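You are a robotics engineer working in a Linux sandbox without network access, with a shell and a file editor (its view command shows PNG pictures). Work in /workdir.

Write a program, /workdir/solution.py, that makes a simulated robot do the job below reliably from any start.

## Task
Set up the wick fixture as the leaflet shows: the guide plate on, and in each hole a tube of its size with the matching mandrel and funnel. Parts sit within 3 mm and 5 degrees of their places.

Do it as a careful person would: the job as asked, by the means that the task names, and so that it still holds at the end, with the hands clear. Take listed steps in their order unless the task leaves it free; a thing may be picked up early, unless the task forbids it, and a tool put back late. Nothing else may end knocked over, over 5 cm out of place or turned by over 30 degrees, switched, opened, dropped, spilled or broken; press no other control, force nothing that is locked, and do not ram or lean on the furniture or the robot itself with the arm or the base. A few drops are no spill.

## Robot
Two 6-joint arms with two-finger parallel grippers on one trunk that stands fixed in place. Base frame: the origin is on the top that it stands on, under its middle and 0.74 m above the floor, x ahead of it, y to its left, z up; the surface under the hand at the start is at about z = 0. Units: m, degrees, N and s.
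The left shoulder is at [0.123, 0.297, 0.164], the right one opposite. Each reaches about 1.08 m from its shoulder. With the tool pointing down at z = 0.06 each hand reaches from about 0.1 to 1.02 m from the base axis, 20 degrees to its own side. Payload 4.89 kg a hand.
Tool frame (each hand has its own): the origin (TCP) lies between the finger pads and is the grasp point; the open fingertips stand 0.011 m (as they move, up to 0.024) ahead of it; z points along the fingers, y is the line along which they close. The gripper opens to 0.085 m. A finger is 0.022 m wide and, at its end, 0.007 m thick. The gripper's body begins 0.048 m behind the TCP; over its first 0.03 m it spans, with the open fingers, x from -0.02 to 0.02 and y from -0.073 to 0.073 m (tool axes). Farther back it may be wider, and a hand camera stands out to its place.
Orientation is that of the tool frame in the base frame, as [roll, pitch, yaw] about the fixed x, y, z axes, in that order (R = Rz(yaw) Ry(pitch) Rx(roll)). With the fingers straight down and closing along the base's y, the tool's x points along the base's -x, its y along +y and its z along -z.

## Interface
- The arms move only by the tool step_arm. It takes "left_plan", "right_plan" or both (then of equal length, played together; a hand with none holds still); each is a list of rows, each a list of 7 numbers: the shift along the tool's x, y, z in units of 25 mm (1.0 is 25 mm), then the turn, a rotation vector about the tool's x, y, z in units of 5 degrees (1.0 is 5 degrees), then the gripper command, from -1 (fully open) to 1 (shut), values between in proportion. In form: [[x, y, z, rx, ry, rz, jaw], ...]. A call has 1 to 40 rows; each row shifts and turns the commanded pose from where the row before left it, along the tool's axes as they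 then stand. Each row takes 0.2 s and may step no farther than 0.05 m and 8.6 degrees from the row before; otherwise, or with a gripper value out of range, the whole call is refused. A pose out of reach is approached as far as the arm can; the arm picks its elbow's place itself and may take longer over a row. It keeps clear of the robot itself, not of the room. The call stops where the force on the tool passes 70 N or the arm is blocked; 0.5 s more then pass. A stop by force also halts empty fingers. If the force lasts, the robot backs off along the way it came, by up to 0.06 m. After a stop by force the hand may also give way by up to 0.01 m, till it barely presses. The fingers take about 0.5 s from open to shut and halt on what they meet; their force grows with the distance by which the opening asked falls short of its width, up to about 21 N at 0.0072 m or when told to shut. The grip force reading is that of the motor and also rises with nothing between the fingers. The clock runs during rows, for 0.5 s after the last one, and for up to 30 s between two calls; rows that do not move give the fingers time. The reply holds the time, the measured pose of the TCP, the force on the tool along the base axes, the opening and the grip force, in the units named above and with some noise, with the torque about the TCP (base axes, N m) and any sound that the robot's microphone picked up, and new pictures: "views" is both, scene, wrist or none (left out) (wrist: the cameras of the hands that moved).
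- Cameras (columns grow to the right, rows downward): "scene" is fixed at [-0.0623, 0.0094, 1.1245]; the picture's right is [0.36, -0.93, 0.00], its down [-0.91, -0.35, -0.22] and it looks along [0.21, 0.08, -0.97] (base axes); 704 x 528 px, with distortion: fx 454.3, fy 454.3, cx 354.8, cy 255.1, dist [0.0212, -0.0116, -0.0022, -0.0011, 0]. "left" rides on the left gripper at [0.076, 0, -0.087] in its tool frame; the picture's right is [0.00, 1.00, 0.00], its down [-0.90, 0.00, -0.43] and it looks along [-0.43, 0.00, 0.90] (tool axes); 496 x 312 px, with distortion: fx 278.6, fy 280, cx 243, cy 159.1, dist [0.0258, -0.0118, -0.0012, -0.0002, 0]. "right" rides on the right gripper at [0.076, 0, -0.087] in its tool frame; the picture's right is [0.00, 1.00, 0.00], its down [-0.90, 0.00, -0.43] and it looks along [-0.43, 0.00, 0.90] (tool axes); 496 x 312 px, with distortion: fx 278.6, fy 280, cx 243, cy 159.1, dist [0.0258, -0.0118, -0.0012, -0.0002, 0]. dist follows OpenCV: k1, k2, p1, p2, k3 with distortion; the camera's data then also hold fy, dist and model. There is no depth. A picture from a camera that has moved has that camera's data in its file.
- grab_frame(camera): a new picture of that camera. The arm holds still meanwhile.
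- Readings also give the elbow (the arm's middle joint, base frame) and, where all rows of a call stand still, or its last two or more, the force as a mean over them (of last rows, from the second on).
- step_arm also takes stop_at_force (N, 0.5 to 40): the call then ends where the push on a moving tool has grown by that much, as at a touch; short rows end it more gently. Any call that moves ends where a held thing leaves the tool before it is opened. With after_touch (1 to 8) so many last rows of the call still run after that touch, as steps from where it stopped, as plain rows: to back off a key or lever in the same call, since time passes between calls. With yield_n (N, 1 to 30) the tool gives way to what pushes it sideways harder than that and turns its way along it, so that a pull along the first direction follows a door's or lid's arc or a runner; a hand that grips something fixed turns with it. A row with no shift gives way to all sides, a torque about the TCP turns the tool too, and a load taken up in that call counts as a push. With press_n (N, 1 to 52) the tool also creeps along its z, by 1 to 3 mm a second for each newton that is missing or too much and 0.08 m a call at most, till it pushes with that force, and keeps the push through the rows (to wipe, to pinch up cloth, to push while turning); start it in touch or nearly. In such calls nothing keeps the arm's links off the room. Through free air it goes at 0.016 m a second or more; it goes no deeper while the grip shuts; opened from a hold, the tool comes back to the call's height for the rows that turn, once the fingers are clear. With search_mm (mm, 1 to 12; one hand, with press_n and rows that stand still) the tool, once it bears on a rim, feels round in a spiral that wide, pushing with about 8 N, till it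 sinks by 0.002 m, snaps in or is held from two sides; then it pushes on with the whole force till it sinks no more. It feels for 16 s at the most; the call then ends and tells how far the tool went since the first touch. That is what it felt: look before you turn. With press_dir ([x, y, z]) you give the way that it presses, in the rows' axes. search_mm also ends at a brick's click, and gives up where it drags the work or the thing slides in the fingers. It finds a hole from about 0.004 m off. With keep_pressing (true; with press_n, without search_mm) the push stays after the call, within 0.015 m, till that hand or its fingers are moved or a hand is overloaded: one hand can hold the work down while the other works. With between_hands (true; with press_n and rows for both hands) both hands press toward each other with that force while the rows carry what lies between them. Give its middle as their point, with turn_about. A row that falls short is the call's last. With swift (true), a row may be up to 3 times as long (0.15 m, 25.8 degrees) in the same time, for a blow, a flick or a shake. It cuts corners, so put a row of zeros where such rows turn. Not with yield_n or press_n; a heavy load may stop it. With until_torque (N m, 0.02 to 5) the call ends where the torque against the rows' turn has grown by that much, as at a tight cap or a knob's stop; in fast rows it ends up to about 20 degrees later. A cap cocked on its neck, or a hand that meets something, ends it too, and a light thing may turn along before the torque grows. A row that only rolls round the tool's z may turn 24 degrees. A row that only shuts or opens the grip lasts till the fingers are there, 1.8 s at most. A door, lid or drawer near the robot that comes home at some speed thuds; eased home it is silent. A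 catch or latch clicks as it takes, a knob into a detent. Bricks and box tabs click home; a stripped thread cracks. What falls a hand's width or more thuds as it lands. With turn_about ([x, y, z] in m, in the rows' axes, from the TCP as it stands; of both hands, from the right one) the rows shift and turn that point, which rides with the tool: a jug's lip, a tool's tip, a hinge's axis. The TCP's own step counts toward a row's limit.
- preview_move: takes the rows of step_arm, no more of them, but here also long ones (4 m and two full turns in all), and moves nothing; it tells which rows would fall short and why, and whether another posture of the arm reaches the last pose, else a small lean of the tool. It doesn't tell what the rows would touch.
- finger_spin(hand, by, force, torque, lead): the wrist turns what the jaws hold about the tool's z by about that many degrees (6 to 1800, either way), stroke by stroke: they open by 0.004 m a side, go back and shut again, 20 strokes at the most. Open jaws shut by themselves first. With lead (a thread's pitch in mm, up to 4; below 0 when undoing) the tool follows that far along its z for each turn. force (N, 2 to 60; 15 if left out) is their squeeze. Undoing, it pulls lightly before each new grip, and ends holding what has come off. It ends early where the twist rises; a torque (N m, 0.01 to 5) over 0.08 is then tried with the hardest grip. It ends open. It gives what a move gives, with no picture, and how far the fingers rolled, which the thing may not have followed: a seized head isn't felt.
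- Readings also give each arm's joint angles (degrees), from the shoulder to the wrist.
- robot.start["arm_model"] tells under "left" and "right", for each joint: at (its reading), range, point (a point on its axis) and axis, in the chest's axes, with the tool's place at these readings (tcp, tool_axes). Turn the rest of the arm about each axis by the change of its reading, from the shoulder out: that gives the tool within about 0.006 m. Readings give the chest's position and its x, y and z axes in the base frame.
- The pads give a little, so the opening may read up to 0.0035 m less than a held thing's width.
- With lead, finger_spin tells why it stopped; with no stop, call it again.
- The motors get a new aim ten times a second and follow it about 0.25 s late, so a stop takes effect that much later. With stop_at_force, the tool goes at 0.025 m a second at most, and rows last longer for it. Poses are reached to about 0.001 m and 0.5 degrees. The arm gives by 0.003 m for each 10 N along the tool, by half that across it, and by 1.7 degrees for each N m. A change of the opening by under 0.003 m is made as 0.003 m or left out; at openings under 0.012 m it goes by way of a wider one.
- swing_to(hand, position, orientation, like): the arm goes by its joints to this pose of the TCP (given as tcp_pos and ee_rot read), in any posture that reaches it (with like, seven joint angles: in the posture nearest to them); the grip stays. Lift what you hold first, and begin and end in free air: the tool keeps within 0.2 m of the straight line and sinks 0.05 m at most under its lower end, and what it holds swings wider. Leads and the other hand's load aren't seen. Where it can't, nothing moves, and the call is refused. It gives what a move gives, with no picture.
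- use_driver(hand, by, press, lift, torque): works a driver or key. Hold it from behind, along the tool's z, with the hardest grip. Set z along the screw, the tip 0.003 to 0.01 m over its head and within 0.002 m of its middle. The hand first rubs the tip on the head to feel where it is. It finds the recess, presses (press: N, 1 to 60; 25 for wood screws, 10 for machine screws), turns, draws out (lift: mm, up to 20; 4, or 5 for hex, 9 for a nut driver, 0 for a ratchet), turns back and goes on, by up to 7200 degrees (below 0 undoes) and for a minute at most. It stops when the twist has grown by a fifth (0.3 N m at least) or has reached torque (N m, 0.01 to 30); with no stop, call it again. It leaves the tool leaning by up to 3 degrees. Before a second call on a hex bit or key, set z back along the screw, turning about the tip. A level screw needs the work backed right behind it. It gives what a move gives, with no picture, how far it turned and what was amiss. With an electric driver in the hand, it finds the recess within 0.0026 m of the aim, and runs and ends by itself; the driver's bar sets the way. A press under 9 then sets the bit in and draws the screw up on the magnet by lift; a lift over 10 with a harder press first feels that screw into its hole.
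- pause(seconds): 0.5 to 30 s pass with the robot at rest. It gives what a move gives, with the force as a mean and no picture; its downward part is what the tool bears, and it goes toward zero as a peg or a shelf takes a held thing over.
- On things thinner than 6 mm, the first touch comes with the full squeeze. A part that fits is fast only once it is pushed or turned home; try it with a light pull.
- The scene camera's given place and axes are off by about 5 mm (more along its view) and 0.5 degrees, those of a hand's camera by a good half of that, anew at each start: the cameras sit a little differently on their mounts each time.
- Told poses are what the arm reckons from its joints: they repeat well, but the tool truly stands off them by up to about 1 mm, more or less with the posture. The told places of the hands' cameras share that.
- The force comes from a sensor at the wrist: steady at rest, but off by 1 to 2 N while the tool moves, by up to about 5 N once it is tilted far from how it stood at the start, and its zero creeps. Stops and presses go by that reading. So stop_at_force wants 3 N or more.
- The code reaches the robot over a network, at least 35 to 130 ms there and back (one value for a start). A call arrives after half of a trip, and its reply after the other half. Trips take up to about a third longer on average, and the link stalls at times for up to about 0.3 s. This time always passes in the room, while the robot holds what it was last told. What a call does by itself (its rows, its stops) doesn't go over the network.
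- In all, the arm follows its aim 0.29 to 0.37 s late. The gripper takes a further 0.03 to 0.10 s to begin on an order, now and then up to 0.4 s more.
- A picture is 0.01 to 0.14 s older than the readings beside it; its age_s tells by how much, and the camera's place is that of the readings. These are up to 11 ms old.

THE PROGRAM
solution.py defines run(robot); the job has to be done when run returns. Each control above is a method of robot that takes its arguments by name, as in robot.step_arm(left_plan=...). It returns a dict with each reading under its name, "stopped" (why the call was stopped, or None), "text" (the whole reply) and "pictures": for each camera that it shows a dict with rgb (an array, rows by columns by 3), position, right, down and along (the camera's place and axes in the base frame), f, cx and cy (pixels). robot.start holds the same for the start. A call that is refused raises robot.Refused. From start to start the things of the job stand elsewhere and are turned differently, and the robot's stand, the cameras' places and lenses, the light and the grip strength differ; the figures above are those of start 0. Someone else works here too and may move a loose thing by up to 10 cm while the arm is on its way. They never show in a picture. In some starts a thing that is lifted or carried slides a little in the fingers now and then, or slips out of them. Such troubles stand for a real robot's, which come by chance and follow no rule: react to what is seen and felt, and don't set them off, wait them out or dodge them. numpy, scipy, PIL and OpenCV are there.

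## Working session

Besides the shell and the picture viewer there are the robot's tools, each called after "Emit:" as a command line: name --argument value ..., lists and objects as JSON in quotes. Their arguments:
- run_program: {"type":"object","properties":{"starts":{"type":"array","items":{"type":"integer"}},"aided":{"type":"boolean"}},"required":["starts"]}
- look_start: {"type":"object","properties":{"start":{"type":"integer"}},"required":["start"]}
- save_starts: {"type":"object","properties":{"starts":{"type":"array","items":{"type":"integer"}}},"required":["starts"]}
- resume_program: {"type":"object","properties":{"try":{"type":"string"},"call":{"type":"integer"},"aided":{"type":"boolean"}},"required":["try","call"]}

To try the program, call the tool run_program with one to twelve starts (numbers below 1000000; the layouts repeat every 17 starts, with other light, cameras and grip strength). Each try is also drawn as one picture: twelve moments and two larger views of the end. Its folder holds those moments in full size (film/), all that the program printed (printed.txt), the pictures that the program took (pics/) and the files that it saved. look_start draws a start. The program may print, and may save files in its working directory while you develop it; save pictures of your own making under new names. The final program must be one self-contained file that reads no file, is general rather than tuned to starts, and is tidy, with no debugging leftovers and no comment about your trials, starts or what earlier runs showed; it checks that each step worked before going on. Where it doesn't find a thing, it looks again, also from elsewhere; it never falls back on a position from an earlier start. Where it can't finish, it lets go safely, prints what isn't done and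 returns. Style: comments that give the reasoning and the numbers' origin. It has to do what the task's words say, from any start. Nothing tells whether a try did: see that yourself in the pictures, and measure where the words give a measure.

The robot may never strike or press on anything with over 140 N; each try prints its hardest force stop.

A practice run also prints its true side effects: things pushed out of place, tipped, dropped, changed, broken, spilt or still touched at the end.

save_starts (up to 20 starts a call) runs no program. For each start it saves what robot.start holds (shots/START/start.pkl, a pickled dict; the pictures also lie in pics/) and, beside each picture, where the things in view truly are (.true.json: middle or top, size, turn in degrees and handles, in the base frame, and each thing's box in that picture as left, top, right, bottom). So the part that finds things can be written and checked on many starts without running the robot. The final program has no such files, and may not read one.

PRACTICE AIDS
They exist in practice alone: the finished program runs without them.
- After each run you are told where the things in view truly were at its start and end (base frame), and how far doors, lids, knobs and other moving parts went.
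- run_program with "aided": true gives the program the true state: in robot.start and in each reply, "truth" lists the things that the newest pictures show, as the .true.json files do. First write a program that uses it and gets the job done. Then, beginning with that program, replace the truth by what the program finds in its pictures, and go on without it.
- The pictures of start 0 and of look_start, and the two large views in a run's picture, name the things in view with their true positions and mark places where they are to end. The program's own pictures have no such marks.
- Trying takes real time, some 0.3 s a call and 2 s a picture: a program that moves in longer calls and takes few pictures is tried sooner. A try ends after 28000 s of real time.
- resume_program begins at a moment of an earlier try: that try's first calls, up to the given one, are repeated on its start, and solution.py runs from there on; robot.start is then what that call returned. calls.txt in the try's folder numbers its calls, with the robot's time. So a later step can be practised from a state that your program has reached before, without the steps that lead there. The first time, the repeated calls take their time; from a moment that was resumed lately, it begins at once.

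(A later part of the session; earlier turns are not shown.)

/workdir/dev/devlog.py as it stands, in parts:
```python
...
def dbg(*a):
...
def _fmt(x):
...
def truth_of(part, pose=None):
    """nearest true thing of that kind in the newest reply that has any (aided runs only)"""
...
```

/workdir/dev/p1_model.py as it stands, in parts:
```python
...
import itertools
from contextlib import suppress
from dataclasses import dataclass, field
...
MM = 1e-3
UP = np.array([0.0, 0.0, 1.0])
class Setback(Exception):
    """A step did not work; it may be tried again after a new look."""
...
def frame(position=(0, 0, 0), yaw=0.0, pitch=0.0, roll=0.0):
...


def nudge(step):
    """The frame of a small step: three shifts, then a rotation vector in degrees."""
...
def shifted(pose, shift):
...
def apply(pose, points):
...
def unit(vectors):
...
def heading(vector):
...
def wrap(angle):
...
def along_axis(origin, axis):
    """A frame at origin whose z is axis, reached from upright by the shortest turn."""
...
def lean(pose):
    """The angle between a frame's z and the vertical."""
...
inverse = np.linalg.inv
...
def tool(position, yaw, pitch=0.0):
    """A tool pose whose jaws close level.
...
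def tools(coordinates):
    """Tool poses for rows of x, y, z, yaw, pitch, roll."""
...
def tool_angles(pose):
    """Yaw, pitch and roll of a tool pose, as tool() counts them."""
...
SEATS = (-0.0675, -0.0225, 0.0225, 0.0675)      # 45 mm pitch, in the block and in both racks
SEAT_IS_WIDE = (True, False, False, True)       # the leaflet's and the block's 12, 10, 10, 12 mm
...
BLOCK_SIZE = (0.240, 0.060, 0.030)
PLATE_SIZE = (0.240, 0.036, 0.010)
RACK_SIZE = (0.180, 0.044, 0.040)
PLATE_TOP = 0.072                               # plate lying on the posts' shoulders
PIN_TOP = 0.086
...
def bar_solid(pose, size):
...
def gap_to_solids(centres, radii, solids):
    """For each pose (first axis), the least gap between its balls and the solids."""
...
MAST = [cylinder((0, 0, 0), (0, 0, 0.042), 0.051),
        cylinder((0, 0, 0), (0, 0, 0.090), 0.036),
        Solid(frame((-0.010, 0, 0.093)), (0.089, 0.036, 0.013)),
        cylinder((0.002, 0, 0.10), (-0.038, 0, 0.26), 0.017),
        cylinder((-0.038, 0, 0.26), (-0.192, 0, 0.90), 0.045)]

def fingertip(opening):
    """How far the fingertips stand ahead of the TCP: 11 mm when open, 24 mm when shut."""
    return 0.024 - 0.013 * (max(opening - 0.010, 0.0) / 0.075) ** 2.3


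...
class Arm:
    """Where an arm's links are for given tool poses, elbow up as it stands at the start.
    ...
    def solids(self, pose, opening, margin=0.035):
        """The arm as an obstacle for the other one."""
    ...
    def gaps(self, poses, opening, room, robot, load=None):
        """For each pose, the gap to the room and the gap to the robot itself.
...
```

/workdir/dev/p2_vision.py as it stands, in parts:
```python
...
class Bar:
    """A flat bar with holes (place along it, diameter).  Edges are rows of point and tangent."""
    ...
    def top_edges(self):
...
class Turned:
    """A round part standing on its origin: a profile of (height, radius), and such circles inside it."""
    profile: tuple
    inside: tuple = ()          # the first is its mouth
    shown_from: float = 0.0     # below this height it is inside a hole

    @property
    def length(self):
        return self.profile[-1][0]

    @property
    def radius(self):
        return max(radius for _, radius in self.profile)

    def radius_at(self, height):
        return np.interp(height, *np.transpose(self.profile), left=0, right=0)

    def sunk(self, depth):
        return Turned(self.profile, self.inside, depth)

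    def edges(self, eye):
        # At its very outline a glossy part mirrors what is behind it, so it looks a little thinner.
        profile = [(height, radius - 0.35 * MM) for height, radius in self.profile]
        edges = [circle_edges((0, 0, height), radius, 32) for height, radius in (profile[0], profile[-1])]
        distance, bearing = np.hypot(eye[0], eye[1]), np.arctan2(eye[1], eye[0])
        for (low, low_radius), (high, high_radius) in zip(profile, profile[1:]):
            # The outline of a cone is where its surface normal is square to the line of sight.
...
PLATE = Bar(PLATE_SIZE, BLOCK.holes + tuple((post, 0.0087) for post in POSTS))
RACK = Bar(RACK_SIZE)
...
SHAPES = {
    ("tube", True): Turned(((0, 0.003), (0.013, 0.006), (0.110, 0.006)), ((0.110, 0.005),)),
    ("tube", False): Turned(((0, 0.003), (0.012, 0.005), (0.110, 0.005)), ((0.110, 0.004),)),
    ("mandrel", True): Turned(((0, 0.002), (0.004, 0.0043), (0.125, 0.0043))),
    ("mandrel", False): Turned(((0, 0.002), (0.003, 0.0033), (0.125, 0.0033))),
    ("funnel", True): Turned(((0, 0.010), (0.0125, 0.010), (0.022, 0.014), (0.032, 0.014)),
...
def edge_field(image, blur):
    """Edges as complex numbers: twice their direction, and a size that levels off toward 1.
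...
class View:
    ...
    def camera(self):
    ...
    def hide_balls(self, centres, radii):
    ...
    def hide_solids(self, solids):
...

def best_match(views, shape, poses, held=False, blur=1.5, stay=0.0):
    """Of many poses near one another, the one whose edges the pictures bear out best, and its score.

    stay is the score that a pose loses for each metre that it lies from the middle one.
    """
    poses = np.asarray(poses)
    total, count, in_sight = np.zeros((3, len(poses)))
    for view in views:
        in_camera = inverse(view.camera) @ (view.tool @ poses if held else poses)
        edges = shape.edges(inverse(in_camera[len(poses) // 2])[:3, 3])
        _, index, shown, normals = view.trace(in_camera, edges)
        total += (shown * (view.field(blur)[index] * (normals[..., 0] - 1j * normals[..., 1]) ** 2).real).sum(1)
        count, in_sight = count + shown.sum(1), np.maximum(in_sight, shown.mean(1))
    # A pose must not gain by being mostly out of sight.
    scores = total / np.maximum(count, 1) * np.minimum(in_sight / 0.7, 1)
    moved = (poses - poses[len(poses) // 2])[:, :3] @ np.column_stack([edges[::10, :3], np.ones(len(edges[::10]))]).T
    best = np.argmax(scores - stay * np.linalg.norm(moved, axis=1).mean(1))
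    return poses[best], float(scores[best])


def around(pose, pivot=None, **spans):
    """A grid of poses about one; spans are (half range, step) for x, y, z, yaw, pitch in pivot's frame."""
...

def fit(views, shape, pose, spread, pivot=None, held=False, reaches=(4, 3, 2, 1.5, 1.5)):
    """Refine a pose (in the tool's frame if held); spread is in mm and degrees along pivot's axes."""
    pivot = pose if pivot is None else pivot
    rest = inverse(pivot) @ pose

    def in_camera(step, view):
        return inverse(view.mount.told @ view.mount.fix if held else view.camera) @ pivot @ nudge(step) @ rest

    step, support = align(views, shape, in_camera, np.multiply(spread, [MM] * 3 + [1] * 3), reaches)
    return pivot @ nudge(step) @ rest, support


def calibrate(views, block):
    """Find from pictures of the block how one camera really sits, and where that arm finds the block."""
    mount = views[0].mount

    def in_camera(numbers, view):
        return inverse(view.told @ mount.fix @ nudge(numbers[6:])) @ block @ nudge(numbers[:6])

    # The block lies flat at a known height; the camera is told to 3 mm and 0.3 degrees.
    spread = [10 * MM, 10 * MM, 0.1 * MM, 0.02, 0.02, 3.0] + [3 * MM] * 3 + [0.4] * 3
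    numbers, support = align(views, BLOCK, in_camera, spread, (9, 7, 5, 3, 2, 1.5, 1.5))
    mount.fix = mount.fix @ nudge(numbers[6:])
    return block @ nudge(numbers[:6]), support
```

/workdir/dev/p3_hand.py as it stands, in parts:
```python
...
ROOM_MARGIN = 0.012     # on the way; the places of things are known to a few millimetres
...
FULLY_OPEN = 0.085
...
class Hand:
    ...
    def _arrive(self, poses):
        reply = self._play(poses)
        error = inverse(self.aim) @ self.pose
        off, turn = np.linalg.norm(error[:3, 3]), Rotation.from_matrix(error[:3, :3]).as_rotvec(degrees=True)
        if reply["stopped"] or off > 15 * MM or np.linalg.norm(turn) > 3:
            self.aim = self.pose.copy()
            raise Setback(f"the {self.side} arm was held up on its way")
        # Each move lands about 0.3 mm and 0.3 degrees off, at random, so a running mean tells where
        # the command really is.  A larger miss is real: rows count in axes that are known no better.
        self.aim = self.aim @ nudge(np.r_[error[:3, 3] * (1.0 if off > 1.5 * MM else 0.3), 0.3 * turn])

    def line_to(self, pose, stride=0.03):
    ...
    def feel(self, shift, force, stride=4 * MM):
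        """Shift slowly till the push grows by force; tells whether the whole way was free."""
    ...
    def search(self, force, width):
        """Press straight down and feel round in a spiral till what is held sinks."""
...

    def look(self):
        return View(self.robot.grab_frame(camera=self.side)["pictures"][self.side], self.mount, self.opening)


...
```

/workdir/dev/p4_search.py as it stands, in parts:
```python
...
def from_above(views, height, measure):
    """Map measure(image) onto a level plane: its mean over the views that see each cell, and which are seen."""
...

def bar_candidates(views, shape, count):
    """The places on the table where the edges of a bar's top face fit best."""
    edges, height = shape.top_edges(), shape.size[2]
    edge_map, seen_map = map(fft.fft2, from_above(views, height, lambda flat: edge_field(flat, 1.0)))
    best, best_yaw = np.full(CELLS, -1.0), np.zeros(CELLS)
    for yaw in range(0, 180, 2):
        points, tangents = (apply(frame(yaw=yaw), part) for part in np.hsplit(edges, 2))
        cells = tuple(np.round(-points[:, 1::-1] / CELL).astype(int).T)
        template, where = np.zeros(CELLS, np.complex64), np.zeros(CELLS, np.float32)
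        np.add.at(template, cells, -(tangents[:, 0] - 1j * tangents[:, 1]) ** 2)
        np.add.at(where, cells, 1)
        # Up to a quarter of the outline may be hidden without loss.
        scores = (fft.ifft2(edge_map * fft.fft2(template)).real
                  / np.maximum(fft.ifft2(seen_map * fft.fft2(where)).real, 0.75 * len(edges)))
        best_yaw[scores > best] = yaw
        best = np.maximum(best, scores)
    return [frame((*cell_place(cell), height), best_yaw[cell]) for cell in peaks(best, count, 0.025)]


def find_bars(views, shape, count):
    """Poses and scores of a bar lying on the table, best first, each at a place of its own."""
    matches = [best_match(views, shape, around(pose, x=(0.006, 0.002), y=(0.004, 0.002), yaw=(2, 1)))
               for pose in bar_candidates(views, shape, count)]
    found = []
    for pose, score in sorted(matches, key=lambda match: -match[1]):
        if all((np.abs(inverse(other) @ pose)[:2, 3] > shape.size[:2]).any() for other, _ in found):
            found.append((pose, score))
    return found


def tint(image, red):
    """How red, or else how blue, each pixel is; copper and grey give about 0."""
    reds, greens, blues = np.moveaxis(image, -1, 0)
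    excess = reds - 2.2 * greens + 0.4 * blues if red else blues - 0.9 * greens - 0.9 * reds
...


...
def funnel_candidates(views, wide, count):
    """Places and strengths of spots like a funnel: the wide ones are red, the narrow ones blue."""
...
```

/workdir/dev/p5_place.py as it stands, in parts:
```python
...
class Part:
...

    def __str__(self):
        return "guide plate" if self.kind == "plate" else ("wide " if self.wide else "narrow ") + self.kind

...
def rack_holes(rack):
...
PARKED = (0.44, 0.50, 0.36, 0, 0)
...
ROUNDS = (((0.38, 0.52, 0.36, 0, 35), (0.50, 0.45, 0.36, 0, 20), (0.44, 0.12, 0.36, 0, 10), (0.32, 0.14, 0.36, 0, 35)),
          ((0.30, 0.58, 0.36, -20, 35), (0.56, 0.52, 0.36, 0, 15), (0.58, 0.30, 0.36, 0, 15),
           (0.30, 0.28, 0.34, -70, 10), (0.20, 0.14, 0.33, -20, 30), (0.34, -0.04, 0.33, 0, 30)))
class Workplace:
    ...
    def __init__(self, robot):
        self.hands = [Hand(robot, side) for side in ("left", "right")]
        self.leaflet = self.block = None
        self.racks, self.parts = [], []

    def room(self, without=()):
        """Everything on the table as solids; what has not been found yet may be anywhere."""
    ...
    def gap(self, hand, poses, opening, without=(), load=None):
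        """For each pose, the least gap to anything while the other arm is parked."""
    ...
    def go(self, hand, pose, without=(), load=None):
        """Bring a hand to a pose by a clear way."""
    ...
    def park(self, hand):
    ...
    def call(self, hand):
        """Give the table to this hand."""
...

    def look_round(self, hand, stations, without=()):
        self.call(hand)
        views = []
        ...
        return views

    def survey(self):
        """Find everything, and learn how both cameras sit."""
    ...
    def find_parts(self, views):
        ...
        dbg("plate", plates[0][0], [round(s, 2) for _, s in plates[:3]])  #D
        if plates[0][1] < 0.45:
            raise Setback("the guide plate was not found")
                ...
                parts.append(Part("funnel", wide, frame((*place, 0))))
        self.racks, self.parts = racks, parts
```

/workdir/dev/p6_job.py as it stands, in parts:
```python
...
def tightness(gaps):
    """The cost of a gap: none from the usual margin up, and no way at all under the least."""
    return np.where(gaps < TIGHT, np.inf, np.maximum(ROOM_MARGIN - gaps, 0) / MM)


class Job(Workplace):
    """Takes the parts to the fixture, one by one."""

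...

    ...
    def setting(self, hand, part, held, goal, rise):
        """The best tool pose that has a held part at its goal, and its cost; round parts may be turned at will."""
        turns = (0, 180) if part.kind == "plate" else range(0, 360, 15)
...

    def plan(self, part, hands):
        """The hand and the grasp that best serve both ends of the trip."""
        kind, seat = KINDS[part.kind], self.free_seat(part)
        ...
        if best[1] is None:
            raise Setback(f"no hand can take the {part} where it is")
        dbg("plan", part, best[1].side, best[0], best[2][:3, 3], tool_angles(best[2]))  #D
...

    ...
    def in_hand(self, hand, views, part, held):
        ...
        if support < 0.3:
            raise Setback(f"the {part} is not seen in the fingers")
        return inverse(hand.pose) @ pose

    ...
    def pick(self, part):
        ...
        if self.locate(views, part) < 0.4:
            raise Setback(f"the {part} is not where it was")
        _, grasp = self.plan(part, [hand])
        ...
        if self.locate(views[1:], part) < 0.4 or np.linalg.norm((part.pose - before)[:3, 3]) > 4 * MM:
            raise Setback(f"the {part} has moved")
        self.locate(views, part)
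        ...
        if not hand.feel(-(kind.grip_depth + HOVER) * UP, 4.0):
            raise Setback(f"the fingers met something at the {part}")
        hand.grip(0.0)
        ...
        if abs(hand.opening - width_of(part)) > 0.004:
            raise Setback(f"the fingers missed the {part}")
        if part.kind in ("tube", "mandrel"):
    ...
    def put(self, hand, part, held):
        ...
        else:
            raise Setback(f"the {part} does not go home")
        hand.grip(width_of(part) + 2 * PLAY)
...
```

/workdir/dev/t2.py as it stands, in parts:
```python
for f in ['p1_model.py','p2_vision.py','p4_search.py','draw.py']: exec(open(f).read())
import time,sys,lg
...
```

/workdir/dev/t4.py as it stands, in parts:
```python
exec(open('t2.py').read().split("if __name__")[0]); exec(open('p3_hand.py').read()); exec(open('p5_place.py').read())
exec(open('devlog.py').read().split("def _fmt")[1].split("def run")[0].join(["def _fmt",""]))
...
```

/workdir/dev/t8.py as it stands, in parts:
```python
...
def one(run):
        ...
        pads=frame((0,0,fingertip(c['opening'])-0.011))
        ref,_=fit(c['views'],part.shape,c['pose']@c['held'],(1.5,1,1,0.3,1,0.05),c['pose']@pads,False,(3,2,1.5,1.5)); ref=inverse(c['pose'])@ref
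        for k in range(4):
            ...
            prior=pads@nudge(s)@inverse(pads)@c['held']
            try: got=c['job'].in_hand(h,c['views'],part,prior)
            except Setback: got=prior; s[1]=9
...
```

View /workdir/tmp/m.png

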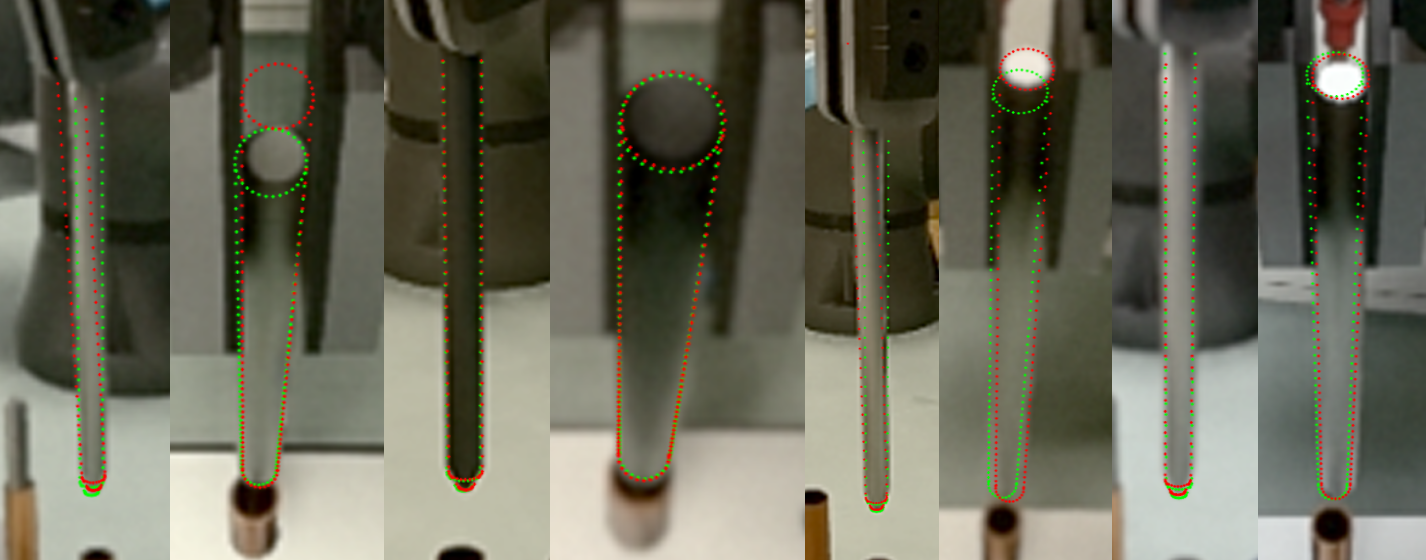

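```bash
cd /workdir/dev; cp p6_job.py old_p6_job.py.txt; rm p6_job.py; python - <<'E'
p=open('p2_vision.py').read()
p=p.replace('''    stay is the score that a pose loses for each metre that it lies from the middle one.
''','''    stay is the score that a pose loses by lying 10 mm or more from the middle one.
''')
p=p.replace("best = np.argmax(scores - stay * np.linalg.norm(moved, axis=1).mean(1))","best = np.argmax(scores - stay * np.minimum(np.linalg.norm(moved, axis=1).mean(1) / 0.010, 1))")
p=p.replace('''def calibrate(views, block):''','''def settle(views, shape, grid, spread, pivot=None):
    """The best of a grid of poses, refined, with a score sharp enough to choose between such results."""
    pose, _ = best_match(views, shape, grid, stay=0.03)
    pose, _ = fit(views, shape, pose, spread, pivot)
    return best_match(views, shape, [pose], blur=1.0)


def calibrate(views, block):''')
p=p.replace("def best_match(views, shape, poses, held=False, blur=1.5, stay=0.0):","def best_match(views, shape, poses, blur=1.5, stay=0.0):")
p=p.replace("inverse(view.camera) @ (view.tool @ poses if held else poses)","inverse(view.camera) @ poses")
p=p.replace('''def fit(views, shape, pose, spread, pivot=None, held=False, reaches=(4, 3, 2, 1.5, 1.5)):
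    """Refine a pose (in the tool's frame if held); spread''','''def fit(views, shape, pose, spread, pivot=None, reaches=(3, 2, 1.5, 1.5)):
    """Refine a pose; spread''')
p=p.replace("inverse(view.mount.told @ view.mount.fix if held else view.camera)","inverse(view.camera)")
open('p2_vision.py','w').write(p)

p=open('p3_hand.py').read()
p=p.replace('''raise Setback(f"the {self.side} arm was held up on its way")''','''raise Setback(reply["stopped"] or f"the {self.side} arm was held up on its way")''')
p=p.replace('''    def look(self):''','''    @property
    def holding(self):
        """Fingers that were told to shut stay open by at least the thinnest part's 6.6 mm."""
        return self.asked_opening == 0 and self.opening > 0.004

    def look(self):''')
open('p3_hand.py','w').write(p)

p=open('p4_search.py').read()
old=p[p.index("def bar_candidates("):p.index("    best, best_yaw =")]
new='''def edge_map(views, height):
    return from_above(views, height, lambda flat: edge_field(flat, 1.0))


def bar_candidates(edge_maps, edges, height, count):
    """The places on a map of edges where an outline fits best."""
    edge_map, seen_map = map(fft.fft2, edge_maps)
'''
p=p.replace(old,new)
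p=p.replace("for pose in bar_candidates(views, shape, count)]","for pose in bar_candidates(edge_map(views, shape.size[2]), shape.top_edges(), shape.size[2], count)]")
p=p.replace("edge_map, seen_map = map(fft.fft2, edge_maps)","found, seen = map(fft.fft2, edge_maps)").replace("fft.ifft2(edge_map * fft","fft.ifft2(found * fft").replace("fft.ifft2(seen_map * fft","fft.ifft2(seen * fft")
p=p.replace('''def tint(image, red):''','''def lying(shape, place, yaw, slope=0.0):
    """The pose of a round part on its side, its middle over place, its top toward yaw and raised by slope."""
    rise, run = np.sin(np.radians(slope)), np.cos(np.radians(slope))
    height = max(radius * run + (shape.length / 2 - along) * rise for along, radius in shape.profile)
    return frame((*place[:2], height), yaw, 90 - slope) @ frame((0, 0, -shape.length / 2))


def find_fallen_rods(views, earlier, shape, count):
    """Poses of a rod that lies or leans where the earlier pictures show none, best first."""
    outline = Bar((shape.length, 2 * shape.radius, 0)).top_edges()
    found = []
    for height in (shape.radius, 0.022):        # flat, or with one end on the fixture or a rack
        now, seen = edge_map(views, height)
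        for pose in bar_candidates((now - edge_map(earlier, height)[0], seen), outline, height, count):
            pose, score = max((best_match(views, shape, around(lying(shape, pose[:3, 3], heading(pose[:2, 0]), slope), frame(pose[:3, 3], heading(pose[:2, 0])),
                                                               x=(0.012, 0.006), y=(0.010, 0.002), yaw=(9, 1.5)), blur=1.0)
                               for slope in range(-30, 31, 6)), key=lambda match: match[1])
            found.append((score - max(best_match(earlier, shape, [pose], blur=1.0)[1], 0), pose))
    dbg("   fallen", [(round(score, 2), _fmt(pose)) for score, pose in sorted(found, key=lambda pair: -pair[0])])  #D
    return [pose for score, pose in sorted(found, key=lambda pair: -pair[0]) if score > 0.15]


def tint(image, red):''')
open('p4_search.py','w').write(p)

p=open('p5_place.py').read()
p=p.replace('''    def __str__(self):''','''    @property
    def width(self):
        return PLATE_SIZE[1] if self.kind == "plate" else 2 * self.shape.radius

    @property
    def middle(self):
        return apply(self.pose, (0, 0, 0 if self.kind == "plate" else self.shape.length / 2))

    @property
    def is_rod(self):
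        return self.kind in ("tube", "mandrel")

    def __str__(self):''')
p=p.replace("        self.racks, self.parts = [], []\n","        self.racks, self.parts, self.first_views = [], [], []\n")
p=p.replace("        self.racks, self.parts = racks, parts\n","        self.racks, self.parts, self.first_views = racks, parts, views\n")
p=p.replace('''    def look_round(self''','''    def look_at(self, hand, target, pitches, without=(), earlier=(), dislike=lambda sights: 0, drop=0.0):
        """A picture of a point from the best free place; none if there is no such place.

        It is taken from another side than the earlier ones.  dislike rates lines of sight, and
        the other hand keeps room to go down by drop.
        """
        choices = np.array(list(itertools.product(range(-180, 180, 10), pitches, (0.21, 0.25, 0.30))))
        poses = tools(np.column_stack([np.zeros((len(choices), 3)), choices[:, :2], np.zeros(len(choices))]))
        cameras = poses @ hand.mount.told
        sights = cameras[:, :3, 2]
        poses[:, :3, 3] = target - cameras[:, :3, 3] - choices[:, 2:] * sights
        # With the wrist near the arm's own axis, the elbow swings far for a small move.
        wrists = np.linalg.norm((poses[:, :3, 3] - Arm.REACH_BACK * poses[:, :3, 2] - hand.arm.base)[:, :2], axis=1)
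        costs = dislike(sights) + 20 * choices[:, 2] + 0.05 * np.abs(choices[:, 1] - pitches[0]) + 30 * np.maximum(0.25 - wrists, 0)
        for view in earlier:
            costs[sights @ view.camera[:3, 2] > np.cos(np.radians(28))] = np.inf
        other = self.other(hand)
        robot = MAST + [solid for depth in (0, drop) for solid in other.arm.solids(shifted(other.pose, -depth * UP), other.opening)]
        costs[np.min(hand.arm.gaps(poses, FULLY_OPEN, self.room(), robot), axis=0) < 1.5 * ROOM_MARGIN] = np.inf
        for index in np.argsort(costs)[:min(np.isfinite(costs).sum(), 12):4]:
            with suppress(NoWay):
                self.go(hand, poses[index])
                if hand.asked_opening < FULLY_OPEN:
                    hand.grip(FULLY_OPEN)
                return [self.look(hand, without)]
        return []

    def look_round(self''')
p=p.replace("        if plates[0][1] < 0.45:","        if not plates or plates[0][1] < 0.45:")
open('p5_place.py','w').write(p)
E
cat > p6_sight.py <<'E'


# ------------------------------------------------------------------------ seeing where a part is

@dataclass
class Kind:
    """How a kind of part is held and where it ends."""
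    grip_depth: float       # how far below its top the fingertips go
    seated: float           # height of its origin in the finished fixture
    entry: float            # height of its origin when it just touches what it goes into or onto
    push: float             # N that end a careful descent; the reading wanders by 2 N


# In the leaflet's order.
KINDS = {"plate": Kind(0.0075, PLATE_TOP, PIN_TOP + PLATE_SIZE[2], 6.0),
         "tube": Kind(0.027, 0.008, PLATE_TOP, 5.0),
         "mandrel": Kind(0.022, 0.0205, 0.118, 4.0),
         "funnel": Kind(0.015, 0.108, 0.1455, 4.0)}
HOME = 0.0045           # whatever a part can catch on holds it at least 8 mm above its seat
SEEN = 0.33             # least score of a part that is there; a true fit scores 0.5 to 0.8
FROM_THE_SIDE, FROM_ABOVE = (-40, -30, -20), (15, 30, 0, -15)       # pitches of a hand that looks


class Sight(Workplace):
    """Measures parts on the table, in the fingers and in the fixture, and finds lost ones."""

    def in_seat(self, kind, seat=0):
        return next((part for part in self.parts if part.kind == kind and part.seat == seat), None)

    def free_seat(self, part):
        if part.kind == "plate":
            return 0
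        return next((seat for seat, wide in enumerate(SEAT_IS_WIDE)
                     if wide == part.wide and not self.in_seat(part.kind, seat)), None)

    def goal(self, block, part, seat):
        along = 0 if part.kind == "plate" else SEATS[seat]
        return block @ frame((along, 0, KINDS[part.kind].seated - BLOCK_SIZE[2]))

    def locate(self, views, part):
        """Fit a part that rests about where it was last seen; tells how well the pictures bear it out."""
        level = frame(part.middle, heading(part.pose[:2, 0]))
        if part.is_rod and lean(part.pose) < 10:
            # From above, a thin rod cannot be told to a millimetre; the hole that it stands in can.
            rack = min(self.racks, key=lambda rack: np.linalg.norm((rack - part.pose)[:2, 3]))
            if np.abs(inverse(rack) @ part.pose)[0, 3] > RACK_SIZE[0] / 2:
                return 1.0      # it stands in the fixture, where examine() has just measured it
            rack, _ = best_match(views, RACK, around(rack, x=(0.004, 0.001), y=(0.004, 0.001), yaw=(1, 1)))
            rack, support = fit(views, RACK, rack, (2, 2, 0.1, 0.05, 0.05, 1))
            part.pose = min(rack_holes(rack), key=lambda hole: np.linalg.norm((hole - part.pose)[:2, 3]))
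        else:
            turn = 0 if part.kind == "funnel" else 2
            grid = around(part.pose, level, x=(0.010, 0.001), y=(0.010, 0.001), yaw=(turn, 1))
            pose, _ = best_match(views, part.shape, grid, stay=0.03)
            part.pose, support = fit(views, part.shape, pose, (3, 3, 0.1, 0.05, 0.05, 2), level)
        dbg("  located", part, part.pose, support, truth_of(part))  #D
        return support

    def watch(self, hand, part, seat, earlier=()):
        """The other hand's picture of a part in this hand or in its seat, from the side."""
        def dislike(sights):
            # Best is a look along the jaws' line, about which the part can swing, and not along the row of seats.
            level = unit(sights * (1, 1, 0))
            return 10 * (1 - np.abs(level @ hand.aim[:3, 1])) + 30 * np.maximum(np.abs(level @ self.block[:3, 0]) - 0.88, 0)

        drop = part.pose[2, 3] - KINDS[part.kind].seated
        return self.look_at(self.other(hand), shifted(part.pose, 0.02 * UP)[:3, 3], FROM_THE_SIDE,
                            [part, self.in_seat("tube", seat)], earlier, dislike, drop)

    def in_hand(self, hand, views, part):
        """Where a part now sits in the fingers, and its score.

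        It can slide and swing between the pads, but not across them.
        """
        pads = hand.pose @ frame((0, 0, fingertip(hand.opening) - PAD))
        spread = (1.5, 0.7, 1, 0.5, 1, 0.5)
        near = dict(x=(0.002, 0.0005), z=(0.003, 0.001), pitch=(1.5, 0.5))
        stayed = settle(views, part.shape, around(part.pose, pads, **near), spread, pads)
        far, _ = best_match(views, part.shape, around(part.pose, pads, x=(0.008, 0.002), z=(0.012, 0.003), pitch=(30, 1)), stay=0.1)
        slid = settle(views, part.shape, around(far, pads, **near), spread, pads)
        # Reflections in the metal can pass for a slide, so one has to fit clearly better.
        pose, score = slid if slid[1] > stayed[1] + 0.03 else stayed
        dbg("  in hand", inverse(pads) @ pose @ inverse(part.pose) @ pads, stayed[1], slid[1], "opening", hand.opening, len(views), truth_of(part, pose))  #D
        return pose, score

    def sight_seat(self, hand, views, part, seat):
        """The part's goal as these pictures show it, from the thing that it goes into or onto."""
        goal = self.goal(hand.block, part, seat)
        if part.kind == "plate":
            return goal         # the block is fixed, and each arm has measured it
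        if part.kind == "tube":
            pose, support = fit(views, PLATE, self.in_seat("plate").pose, (1, 1, 0.1, 0.05, 0.05, 0.3))
            goal[:2, 3] = apply(pose, (SEATS[seat], 0, 0))[:2]
        else:
            tube = self.in_seat("tube", seat)
            shape = self.outside_seat(tube)
            pose, _ = best_match(views, shape, around(self.goal(hand.block, tube, seat), x=(0.002, 0.0005), y=(0.002, 0.0005)))
            pose, support = fit(views, shape, pose, (1, 1, 0.1, 0.3, 0.3, 0.05), pose @ frame(shape.length * UP), (2, 1.5, 1.5))
            goal[:2, 3] = apply(pose, shape.length * UP)[:2]
        dbg("  seat", goal, support, (goal - self.goal(hand.block, part, seat))[:2, 3] * 1000)  #D
        # The play in the holes is about a millimetre, so the block alone does where the view is poor.
        return goal if support > 0.5 else self.goal(hand.block, part, seat)

    def outside_seat(self, part):
        """What shows of a part that is home."""
        kind = KINDS[part.kind]
        return part.shape.sunk(kind.entry - kind.seated) if part.is_rod else part.shape

    def at_seat(self, views, part, goal):
        """The pose and score of a part that is home or has caught a little above."""
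        grid = around(shifted(goal, 0.006 * UP), x=(0.002, 0.001), y=(0.002, 0.001), z=(0.009, 0.001))
        pose, _ = best_match(views, self.outside_seat(part), grid, blur=1.0)
        return settle(views, self.outside_seat(part), [pose], (0.7, 0.7, 1, 0.5, 0.5, 0.5))

    def is_home(self, part, goal, pose, score):
        error = inverse(goal) @ pose
        dbg("check", part, error, score, truth_of(part, pose))  #D
        return score > SEEN and np.linalg.norm(error[:2, 3]) < 3 * MM and abs(error[2, 3]) < HOME and lean(error) < 4

    # -- finding a part again

    def resting_poses(self, views, part, guess):
        """The best pose and its score for each way in which a part may rest near a guess."""
        shape, middle = part.shape, Part(part.kind, part.wide, guess).middle
        level = frame(middle, heading(guess[:2, 0]))
        if part.kind == "plate":
            grid = around(guess, x=(0.010, 0.002), y=(0.010, 0.002), yaw=(3, 1))
            return [settle(views, shape, grid, (3, 3, 0.1, 0.05, 0.05, 2))]
        if part.kind == "funnel":
            # On its side it rests on its skirt and its rim, which tips it by 10 degrees.
            ways = [frame((*middle[:2], 0)), frame((*middle[:2], shape.length), pitch=180)]
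            ways += [lying(shape, middle, yaw, 10) for yaw in range(0, 360, 15)]
            return [settle(views, shape, around(way, level, x=(0.014, 0.002), y=(0.014, 0.002)), (2, 2, 0.1, 0.05, 0.05, 8), level)
                    for way in ways]
        if lean(guess) < 10:
            grid = around(guess, x=(0.002, 0.001), y=(0.002, 0.001), pitch=(2, 1), roll=(2, 1))
            return [(guess, best_match(views, shape.sunk(RACK_SIZE[2]), grid, blur=1.0)[1])]
        yaw, slope = heading(guess[:2, 2]), 90 - lean(guess)
        pose, _ = max((best_match(views, shape, around(lying(shape, middle, yaw, slope + more), level, x=(0.016, 0.004),
                                                       y=(0.008, 0.002), yaw=(6, 1.5))) for more in range(-9, 10, 3)),
                      key=lambda match: match[1])
        pose, _ = fit(views, shape, pose, (2, 2, 0.1, 0.05, 2, 2), frame(Part(part.kind, part.wide, pose).middle, yaw))
        # Only its ends tell how it lies lengthwise and which of them is the point.
        turned = pose @ frame(shape.length * UP, roll=180)
        return [best_match(views, shape, around(way, z=(0.020, 0.0005)), blur=1.0) for way in (pose, turned)]

    def examine(self, part, guess, seat=None):
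        """Look closely from three sides whether a part is about there, or in that seat, and how."""
        part.pose = guess
        target = part.middle + (0.03 * UP if part.is_rod and lean(guess) < 10 else 0)
        for hand in sorted(self.hands, key=lambda hand: -target[1] * hand.arm.inward):
            self.call(hand)
            views = []
            for _ in range(3):
                views += self.look_at(hand, target, FROM_ABOVE if seat is None else FROM_THE_SIDE + (0,), [part], views)
            if len(views) > 1:
                break
        else:
            return False
        if seat is None:
            pose, score = max(self.resting_poses(views, part, guess), key=lambda match: match[1])
        else:
            pose, score = self.at_seat(views, part, guess)
            part.seat = seat if self.is_home(part, guess, pose, score) else None
        dbg("examined", part, pose, lean(pose), score, len(views), truth_of(part, pose))  #D
        part.pose = pose
        return score > SEEN

    def guesses(self, views, part):
        """Where pictures from high above suggest a part, best first."""
        for view in views:
            view.hide_solids([bar_solid(self.block, BLOCK_SIZE)] + [bar_solid(rack, RACK_SIZE) for rack in self.racks])
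        if part.kind == "plate":
            return [pose for pose, score in find_bars(views, PLATE, 16)[:3] if score > 0.3]
        if part.kind == "funnel":
            return [frame((*place, 0)) for place, strength in funnel_candidates(views, part.wide, 3) if strength > 0.1]
        return find_fallen_rods(views, self.first_views, part.shape, 3)[:3]

    def find_again(self, part, near_seat):
        """Look where a part was to go, where it last rested, and then over the whole table."""
        last, seat = part.pose, self.free_seat(part)
        if near_seat and seat is not None and self.examine(part, self.goal(self.block, part, seat), seat):
            return
        if last[2, 3] < 0.05 and self.examine(part, last):
            return
        views = []
        for stations in ROUNDS:
            for hand in self.hands:
                views += self.look_round(hand, stations, [part])
            if any(self.examine(part, guess) for guess in self.guesses(views, part)):
                return
        part.pose = last
        raise Setback(f"the {part} is not to be found")
E
cat > p7_job.py <<'E'


# ------------------------------------------------------------------------------------ the job

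HOVER = 0.010           # gap at which the hand stops for a last look
PLAY = 0.009            # gap between each open finger and the part
TIGHT = 0.003           # least gap to other things at a grasp
TRIES = 6               # for each part


def grasps(part):
    """Tool poses that take a part as it rests, with what speaks against each."""
    depth, axis = KINDS[part.kind].grip_depth, part.pose[:3, 2]
    standing = lean(part.pose) < 10
    if part.kind == "plate":
        tops = [(apply(part.pose, (along, 0, 0)), 200 * abs(along)) for along in (0, -0.02, 0.02)]
        yaws = heading(part.pose[:2, 0]) + np.array([0, 180])
    else:
        tops = [(apply(part.pose, part.shape.length * UP), 0)]
        yaws = np.arange(-180, 180, 15) if abs(axis[2]) > 0.98 else heading(axis) + np.array([0, 180])
    # A part that has fallen over is taken aslant, so that the hand can turn it by 90 degrees.
    pitches = (0, 15, -15, 30, -25, 45, 55) if standing else (35, -35, 45, -45, 55, 25, -25, 10, -10)
    poses, costs = [], []
    for (top, cost), yaw, pitch in itertools.product(tops, yaws, pitches):
        # The pads' lowest corner goes to the grip depth, but keeps a millimetre off the table.
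        corner = PAD * (np.cos(np.radians(pitch)) + abs(np.sin(np.radians(pitch))))
        pads = top + ((corner if standing else 0.008) - depth) * axis
        pads[2] = max(pads[2], corner + MM)
        poses.append(tool(pads, yaw, pitch) @ frame((0, 0, PAD - fingertip(part.width))))
        costs.append(cost + 0.1 * abs(pitch) + 0.01 * abs(wrap(yaw)))
    return np.array(poses), np.array(costs)


def raised(poses, height):
    poses = np.array(poses)
    poses[..., 2, 3] += height
    return poses


def tightness(gaps):
    """The cost of a gap: none from the usual margin up, and no way at all under the least."""
    return np.where(gaps < TIGHT, np.inf, np.maximum(ROOM_MARGIN - gaps, 0) / MM)


def laid_down(part, grasp):
    """A funnel that stands on its mouth is too far round for one grip: it is laid on its side first."""
    turn = -80 if tool_angles(grasp)[1] > 0 else 80
    axis = apply(nudge(np.r_[0, 0, 0, turn * grasp[:3, 1]]), part.pose[:3, 2])
    pose = nudge(np.r_[0, 0, 0, 1.25 * turn * grasp[:3, 1]]) @ part.pose
    return shifted(pose, (lying(part.shape, part.middle, heading(axis), 10) - pose)[:3, 3])


class Job(Sight):
    """Takes the parts to the fixture, one by one."""

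    # -- choosing how to hold a part

    def column(self, hand, poses, rise, part):
        """The least gap while the open hand goes straight up from each pose."""
        return np.min([self.gap(hand, raised(poses, height), part.width + 2 * PLAY, [part])
                       for height in (0, rise / 2, rise)], axis=0)

    def way_out(self, part, pose):
        """How far a part at this pose has to rise to be free of what it stands in or on."""
        heights = np.arange(0.02, 0.13, 0.005)
        balls = part.balls(pose)
        free = gap_to_solids(balls[:, :3] + heights[:, None, None] * UP, balls[:, 3], self.room([part])) > HOVER
        return heights[free.argmax()]

    def setting(self, hand, part, held, goal):
        """The best tool pose that has a held part at its goal, and its cost; round parts may be turned at will."""
        turns = (0, 180) if part.kind == "plate" else range(0, 360, 15) if lean(goal) < 10 else (0,)
        poses = np.array([goal @ frame(yaw=turn) for turn in turns]) @ inverse(held)
        yaws, pitches, _ = np.transpose([tool_angles(pose) for pose in poses])
        costs = tightness(self.column(hand, poses, self.way_out(part, goal), part)) + 0.03 * np.abs(yaws)
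        costs[(poses[:, 2, 2] > -0.4) | (np.abs(pitches) > 66)] = np.inf
        return poses[costs.argmin()], costs.min()

    def plan(self, part, hands):
        """The hand and the grasp that best serve both ends of the trip."""
        # A rod's size is not known till it is gripped; any free seat does for planning.
        seat = self.free_seat(part)
        goal = self.goal(self.block, part, self.free_seat(Part(part.kind, False, part.pose)) if seat is None else seat)
        poses, costs = grasps(part)
        options = []
        for hand in hands:
            total = costs + tightness(self.column(hand, poses, KINDS[part.kind].grip_depth + HOVER, part))
            # Other things being equal, each hand keeps to its own side.
            total += 2 * (part.pose[1, 3] * hand.arm.inward < 0)
            options += [(cost, hand, pose) for cost, pose in zip(total, poses)]
        best = np.inf, None, None
        for cost, hand, pose in sorted(options, key=lambda option: option[0]):
            if cost < best[0]:
                end = laid_down(part, pose) if lean(part.pose) > 150 else goal
                cost += self.setting(hand, part, inverse(pose) @ part.pose, end)[1]
                best = min(best, (cost, hand, pose), key=lambda option: option[0])
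        if best[1] is None:
            raise Setback(f"no hand can take the {part} where it is")
        dbg("plan", part, best[1].side, best[0], best[2][:3, 3], tool_angles(best[2]))  #D
        return best[1:]

    # -- moving a part

    def approach(self, part):
        """Bring an open hand over a part, looking twice on the way; returns the hand and the grasp."""
        above = KINDS[part.kind].grip_depth + HOVER if lean(part.pose) < 10 else 0.045
        hand, grasp = self.plan(part, self.hands)
        self.call(hand)
        stands = np.array([raised(grasp, above) @ frame((0, 0, -0.05)), raised(grasp, above + 0.05)])
        self.go(hand, stands[int(self.gap(hand, stands[:1], hand.opening)[0] < ROOM_MARGIN)])
        hand.grip(part.width + 2 * PLAY)
        views = [self.look(hand, [part])]
        if self.locate(views, part) < 0.4:
            raise Setback(f"the {part} is not where it was")
        _, grasp = self.plan(part, [hand])
        self.go(hand, raised(grasp, above))
        views.append(self.look(hand, [part]))
        before = part.pose
        if self.locate(views[1:], part) < 0.4 or np.linalg.norm((part.pose - before)[:3, 3]) > 5 * MM:
            raise Setback(f"the {part} has moved")
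        self.locate(views, part)
        poses, _ = grasps(part)
        grasp = poses[np.linalg.norm((poses - grasp)[:, :3], axis=(1, 2)).argmin()]
        hand.line_to(raised(grasp, above))
        return hand, grasp

    def grip(self, hand, part, grasp):
        """Go down onto a part and take it; returns its pose in the hand."""
        hand.feel((grasp - hand.aim)[2, 3] * UP, 4.0)
        if (hand.pose - grasp)[2, 3] > 2 * MM:
            raise Setback(f"the fingers met something at the {part}")
        hand.grip(0.0)
        dbg("gripped", hand.opening, hand.force, (hand.pose - grasp)[:3, 3] * 1000)  #D
        if part.is_rod:
            # The two sizes are 2 mm apart, and the opening reads them to 0.4 mm.
            part.wide = bool(hand.opening > SHAPES[part.kind, True].radius + SHAPES[part.kind, False].radius + 0.2 * MM)
        if abs(hand.opening - part.width) > 0.0035:
            hand.grip(part.width + 2 * PLAY)
            raise Setback(f"the fingers missed the {part}")
        held = inverse(hand.pose) @ part.pose
        held[1, 3] -= apply(inverse(hand.pose), part.middle)[1]     # the jaws have centred it
        self.look(hand)  #D
        dbg("  closed", truth_of(part, hand.pose @ held))  #D
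        return held

    def carry(self, hand, part, held, pose):
        self.go(hand, pose, [part], part.balls(held))
        if not hand.holding:
            raise Setback(f"the {part} has slipped out")

    def line_up(self, hand, part, held, seat):
        """Hold a part over its seat and measure both, till they agree.

        Returns the part's pose in the hand, and the tool pose that has it home.
        """
        kind = KINDS[part.kind]
        pose, cost = self.setting(hand, part, held, self.goal(hand.block, part, seat))
        if np.isinf(cost):
            raise Setback(f"the {part} cannot be set down as it is held")
        for _ in range(4):
            self.carry(hand, part, held, raised(pose, kind.entry - kind.seated + 2 * HOVER))
            carried = Part(part.kind, part.wide, hand.pose @ held)
            with self.in_the_air(part, carried.pose):
                # A hand's own camera looks along a rod and cannot tell its lean; the plate it sees well.
                sides = [] if part.kind == "plate" else self.watch(hand, part, seat)
                views = sides + [self.look(hand, [part, self.in_seat("tube", seat)])]
                now, score = self.in_hand(hand, views, part)
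                if sides and (score < SEEN or lean(inverse(now) @ part.pose) > 2):
                    views += self.watch(hand, part, seat, sides)
                    now, score = self.in_hand(hand, views, part)
            if score < SEEN:
                raise Setback(f"the {part} is not seen in the fingers")
            held, balls = inverse(hand.pose) @ now, part.balls(now)
            for view in views:
                view.hide_balls(balls[:, :3], balls[:, 3])
            goal = self.sight_seat(hand, views, part, seat)
            if part.kind == "plate":
                goal = goal @ frame(yaw=180 * (goal[:3, 0] @ now[:3, 0] < 0))
            else:
                goal = frame(goal[:3, 3]) @ inverse(along_axis(now[:3, 3], now[:3, 2])) @ now
            error, pose = inverse(now) @ goal, goal @ inverse(held)
            dbg("  error", error)  #D
            if np.linalg.norm((now - goal)[:2, 3]) < 4 * MM and lean(error) < 2.5:
                return held, pose
        raise Setback(f"the {part} does not stay still in the fingers")

    @contextmanager
    def in_the_air(self, part, pose):
        """For a while, count a part where the hand has it, and then again where it last rested."""
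        rested, part.pose = part.pose, pose
        try:
            yield
        finally:
            part.pose = rested

    def lower(self, hand, part, pose, rise):
        """Lower a held part till the tool is at pose, feeling it past edges; tells whether it got there."""
        push = KINDS[part.kind].push
        hand.line_to(raised(pose, rise))
        for _ in range(7):
            free = hand.feel(((pose - hand.pose)[2, 3] - HOME) * UP, push)
            off = (hand.pose - pose)[:3, 3]
            dbg("  feel", free, off[2] * 1000, off[:2] * 1000, hand.force, hand.opening)  #D
            if not hand.holding:
                raise Setback(f"the {part} has slipped out")
            if off[2] < HOME or np.linalg.norm(off[:2]) > 6 * MM:
                break
            # The holes leave half a millimetre of play, and the tubes have a step above their cone.
            hand.search(push + 1, 3 * MM)
        # It has to stand on something, unless the spring of the arm has taken up the last of the way.
        return abs(off[2]) < HOME + MM and np.linalg.norm(off[:2]) < 6 * MM

    def let_go(self, hand, part):
        hand.grip(part.width + 2 * PLAY)
        hand.line_to(raised(hand.aim, KINDS[part.kind].grip_depth + 0.04), 0.02)

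    def put(self, hand, part, held):
        """Seat a held part, and check by eye that it is home."""
        kind, seat = KINDS[part.kind], self.free_seat(part)
        if seat is None:
            raise Setback(f"there is no seat left for a {part}")
        rise = kind.entry - kind.seated + HOVER
        for _ in range(3):
            held, pose = self.line_up(hand, part, held, seat)
            if self.lower(hand, part, pose, rise):
                break
            hand.feel(((pose - hand.pose)[2, 3] + rise) * UP, 15.0)
        else:
            raise Setback(f"the {part} does not go home")
        goal = self.goal(hand.block, part, seat)
        # A search leaves the part at one side of its play; bring it back to the middle.
        aside = (goal - hand.pose @ held)[:3, 3] * (1, 1, 0)
        if part.kind != "plate" and np.linalg.norm(aside) > MM:
            hand.feel(aside + 0.5 * MM * UP, kind.push, MM)
        part.pose = goal
        self.let_go(hand, part)
        other = self.other(hand)
        views = [self.look(eye, [part]) for eye in ([hand] if part.kind == "plate" else [other, hand])]
        if not self.is_home(part, goal, *self.at_seat(views, part, goal)):
            raise Setback(f"the {part} does not look home")
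        part.seat = seat

    def set_down(self, hand, part, held, goal):
        """Put a held part on the table or into its rack, and never let it fall."""
        with suppress(Setback):
            self.call(hand)
            pose, rise = self.setting(hand, part, held, goal)[0], self.way_out(part, goal)
            self.carry(hand, part, held, raised(pose, rise + HOVER))
            self.lower(hand, part, pose, rise)
        if hand.holding:
            hand.feel(-hand.aim[2, 3] * UP, KINDS[part.kind].push, 0.01)
            part.pose = hand.pose @ held
            self.let_go(hand, part)

    def place(self, part):
        hand, grasp = self.approach(part)
        held = self.grip(hand, part, grasp)
        rested = part.pose
        try:
            hand.line_to(raised(hand.aim, self.way_out(part, rested) + 0.005), 0.015)
            if lean(rested) > 150:
                rested = laid_down(part, grasp)
            else:
                self.put(hand, part, held)
        finally:
            if hand.holding:
                self.set_down(hand, part, held, rested)

    def withdraw(self):
        """Take both hands straight up from whatever they are at; tells whether one had a part at the fixture."""
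        at_fixture = False
        for hand in self.hands:
            if hand.asked_opening < FULLY_OPEN and hand.aim[2, 3] < PARKED[2] - 0.03:
                at_fixture |= bool((np.abs(inverse(self.block) @ hand.pose)[:2, 3] < (0.14, 0.06)).all())
                hand.feel(0.05 * UP, 10.0, 0.01)
        return at_fixture

    def finish(self, part):
        """Seat one part, finding it again after each setback; tells whether it is home."""
        near_seat = None
        for _ in range(TRIES):
            try:
                if near_seat is not None:
                    self.find_again(part, near_seat)
                if part.seat is None:
                    self.place(part)
            except self.troubles as trouble:
                print(f"{part}: {trouble}")
                dbg("SETBACK", part, trouble, truth_of(part))  #D
            if part.seat is not None:
                return True
            near_seat = self.withdraw()
        return False

    def work(self):
        """Follow the leaflet; a step that cannot be finished ends the job, as the next ones rest on it."""
        for kind in KINDS:
            if not all([self.finish(part) for part in self.parts if part.kind == kind]):
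                return


def run(robot):
    job = Job(robot)
    try:
        job.survey()
        job.work()
    except job.troubles as trouble:
        print(f"Stopped: {trouble}")
    for hand in job.hands:
        with suppress(*job.troubles):
            job.park(hand)
    left = [str(part) for part in job.parts if part.seat is None] if job.parts else ["all parts"]
    print("Not in place: " + ", ".join(left) if left else "The fixture is set up.")
E
python - <<'E'
p=open('p1_model.py').read()
p=p.replace("from contextlib import suppress","from contextlib import contextmanager, suppress")
p=p.replace("def fingertip(opening):","PAD = 0.011     # half the width of a pad; its last 22 mm are what grips\n\n\ndef fingertip(opening):")
open('p1_model.py','w').write(p)
p=open('p5_place.py').read()
p=p.replace("        self.leaflet = self.block = None\n","        self.troubles = Setback, robot.Refused\n        self.leaflet = self.block = None\n")
open('p5_place.py','w').write(p)
E
./build.sh dev; sed -i "s/c\['job'\].in_hand(h,c\['views'\],part,prior)/inverse(c['pose'])@c['job'].in_hand(h,c['views'],Part(part.kind,part.wide,c['pose']@prior))[0]/; s/c\['pose'\]@pads,False,(3,2,1.5,1.5))/c['pose']@pads)/" t8.py; time python t8.py | head -40
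```

```text
1739 ../solution.py
plate still 8 med [0.02 0.02 0.06] p90 [0.09 0.45 0.36] max [0.16 1.13 0.98]
plate slid 24 med [0.11 0.2  0.12] p90 [0.24 0.9  0.89] max [0.87 1.77 1.05]
tube still 32 med [0.11 0.36 0.21] p90 [0.26 0.94 0.47] max [0.52 1.34 0.89]
tube slid 96 med [0.11 0.41 0.22] p90 [0.39 1.23 0.66] max [1.25 2.67 1.8 ]
mandrel still 32 med [0.24 0.18 0.45] p90 [0.66 0.81 0.88] max [1.98 1.47 1.88]
mandrel slid 96 med [0.26 0.3  0.52] p90 [0.95 1.03 1.51] max [2.06 1.83 2.75]
funnel still 26 med [0.11 0.12 0.26] p90 [0.58 0.38 0.68] max [1.27 0.74 1.67]
funnel slid 78 med [0.14 0.13 0.45] p90 [0.74 0.56 2.28] max [1.76 1.71 3.33]
('36', 248, 'mandrel', 3) [1.7 1.6 1.1] (2, np.False_)
('36', 370, 'funnel', 1) [1.8 0.2 1.2] (2, np.False_)
('44', 254, 'mandrel', 0) [ 2.  -0.8  1.2] (2, np.False_)
('44', 254, 'mandrel', 1) [ 2.1 -0.9  1.2] (2, np.False_)
('44', 254, 'mandrel', 2) [ 1.9 -0.4  1.2] (2, np.False_)
('44', 254, 'mandrel', 3) [ 2.  -0.8  1.2] (2, np.False_)
('44', 377, 'funnel', 1) [ 0.8 -0.1  3. ] (2, np.False_)
('44', 409, 'funnel', 3) [ 0.1 -0.5  2.5] (2, np.False_)
('37', 112, 'tube', 2) [1.3 2.7 1.8] (2, np.False_)
('37', 473, 'funnel', 3) [1.2 0.4 3.3] (2, np.False_)
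('40', 281, 'mandrel', 1) [1.6 0.8 0.8] (2, np.False_)
('40', 281, 'mandrel', 2) [1.6 0.9 0.9] (2, np.False_)
('40', 281, 'mandrel', 3) [1.6 1.3 1. ] (2, np.False_)
('40', 372, 'funnel', 1) [ 0.6 -0.5  3. ] (2, np.False_)
('42', 474, 'funnel', 3) [1.  0.3 2.9] (2, np.False_)
('46', 276, 'mandrel', 2) [0.4 1.1 2.8] (2, np.False_)
real	1m15.455s
user	2m17.195s
sys	0m11.486s
```

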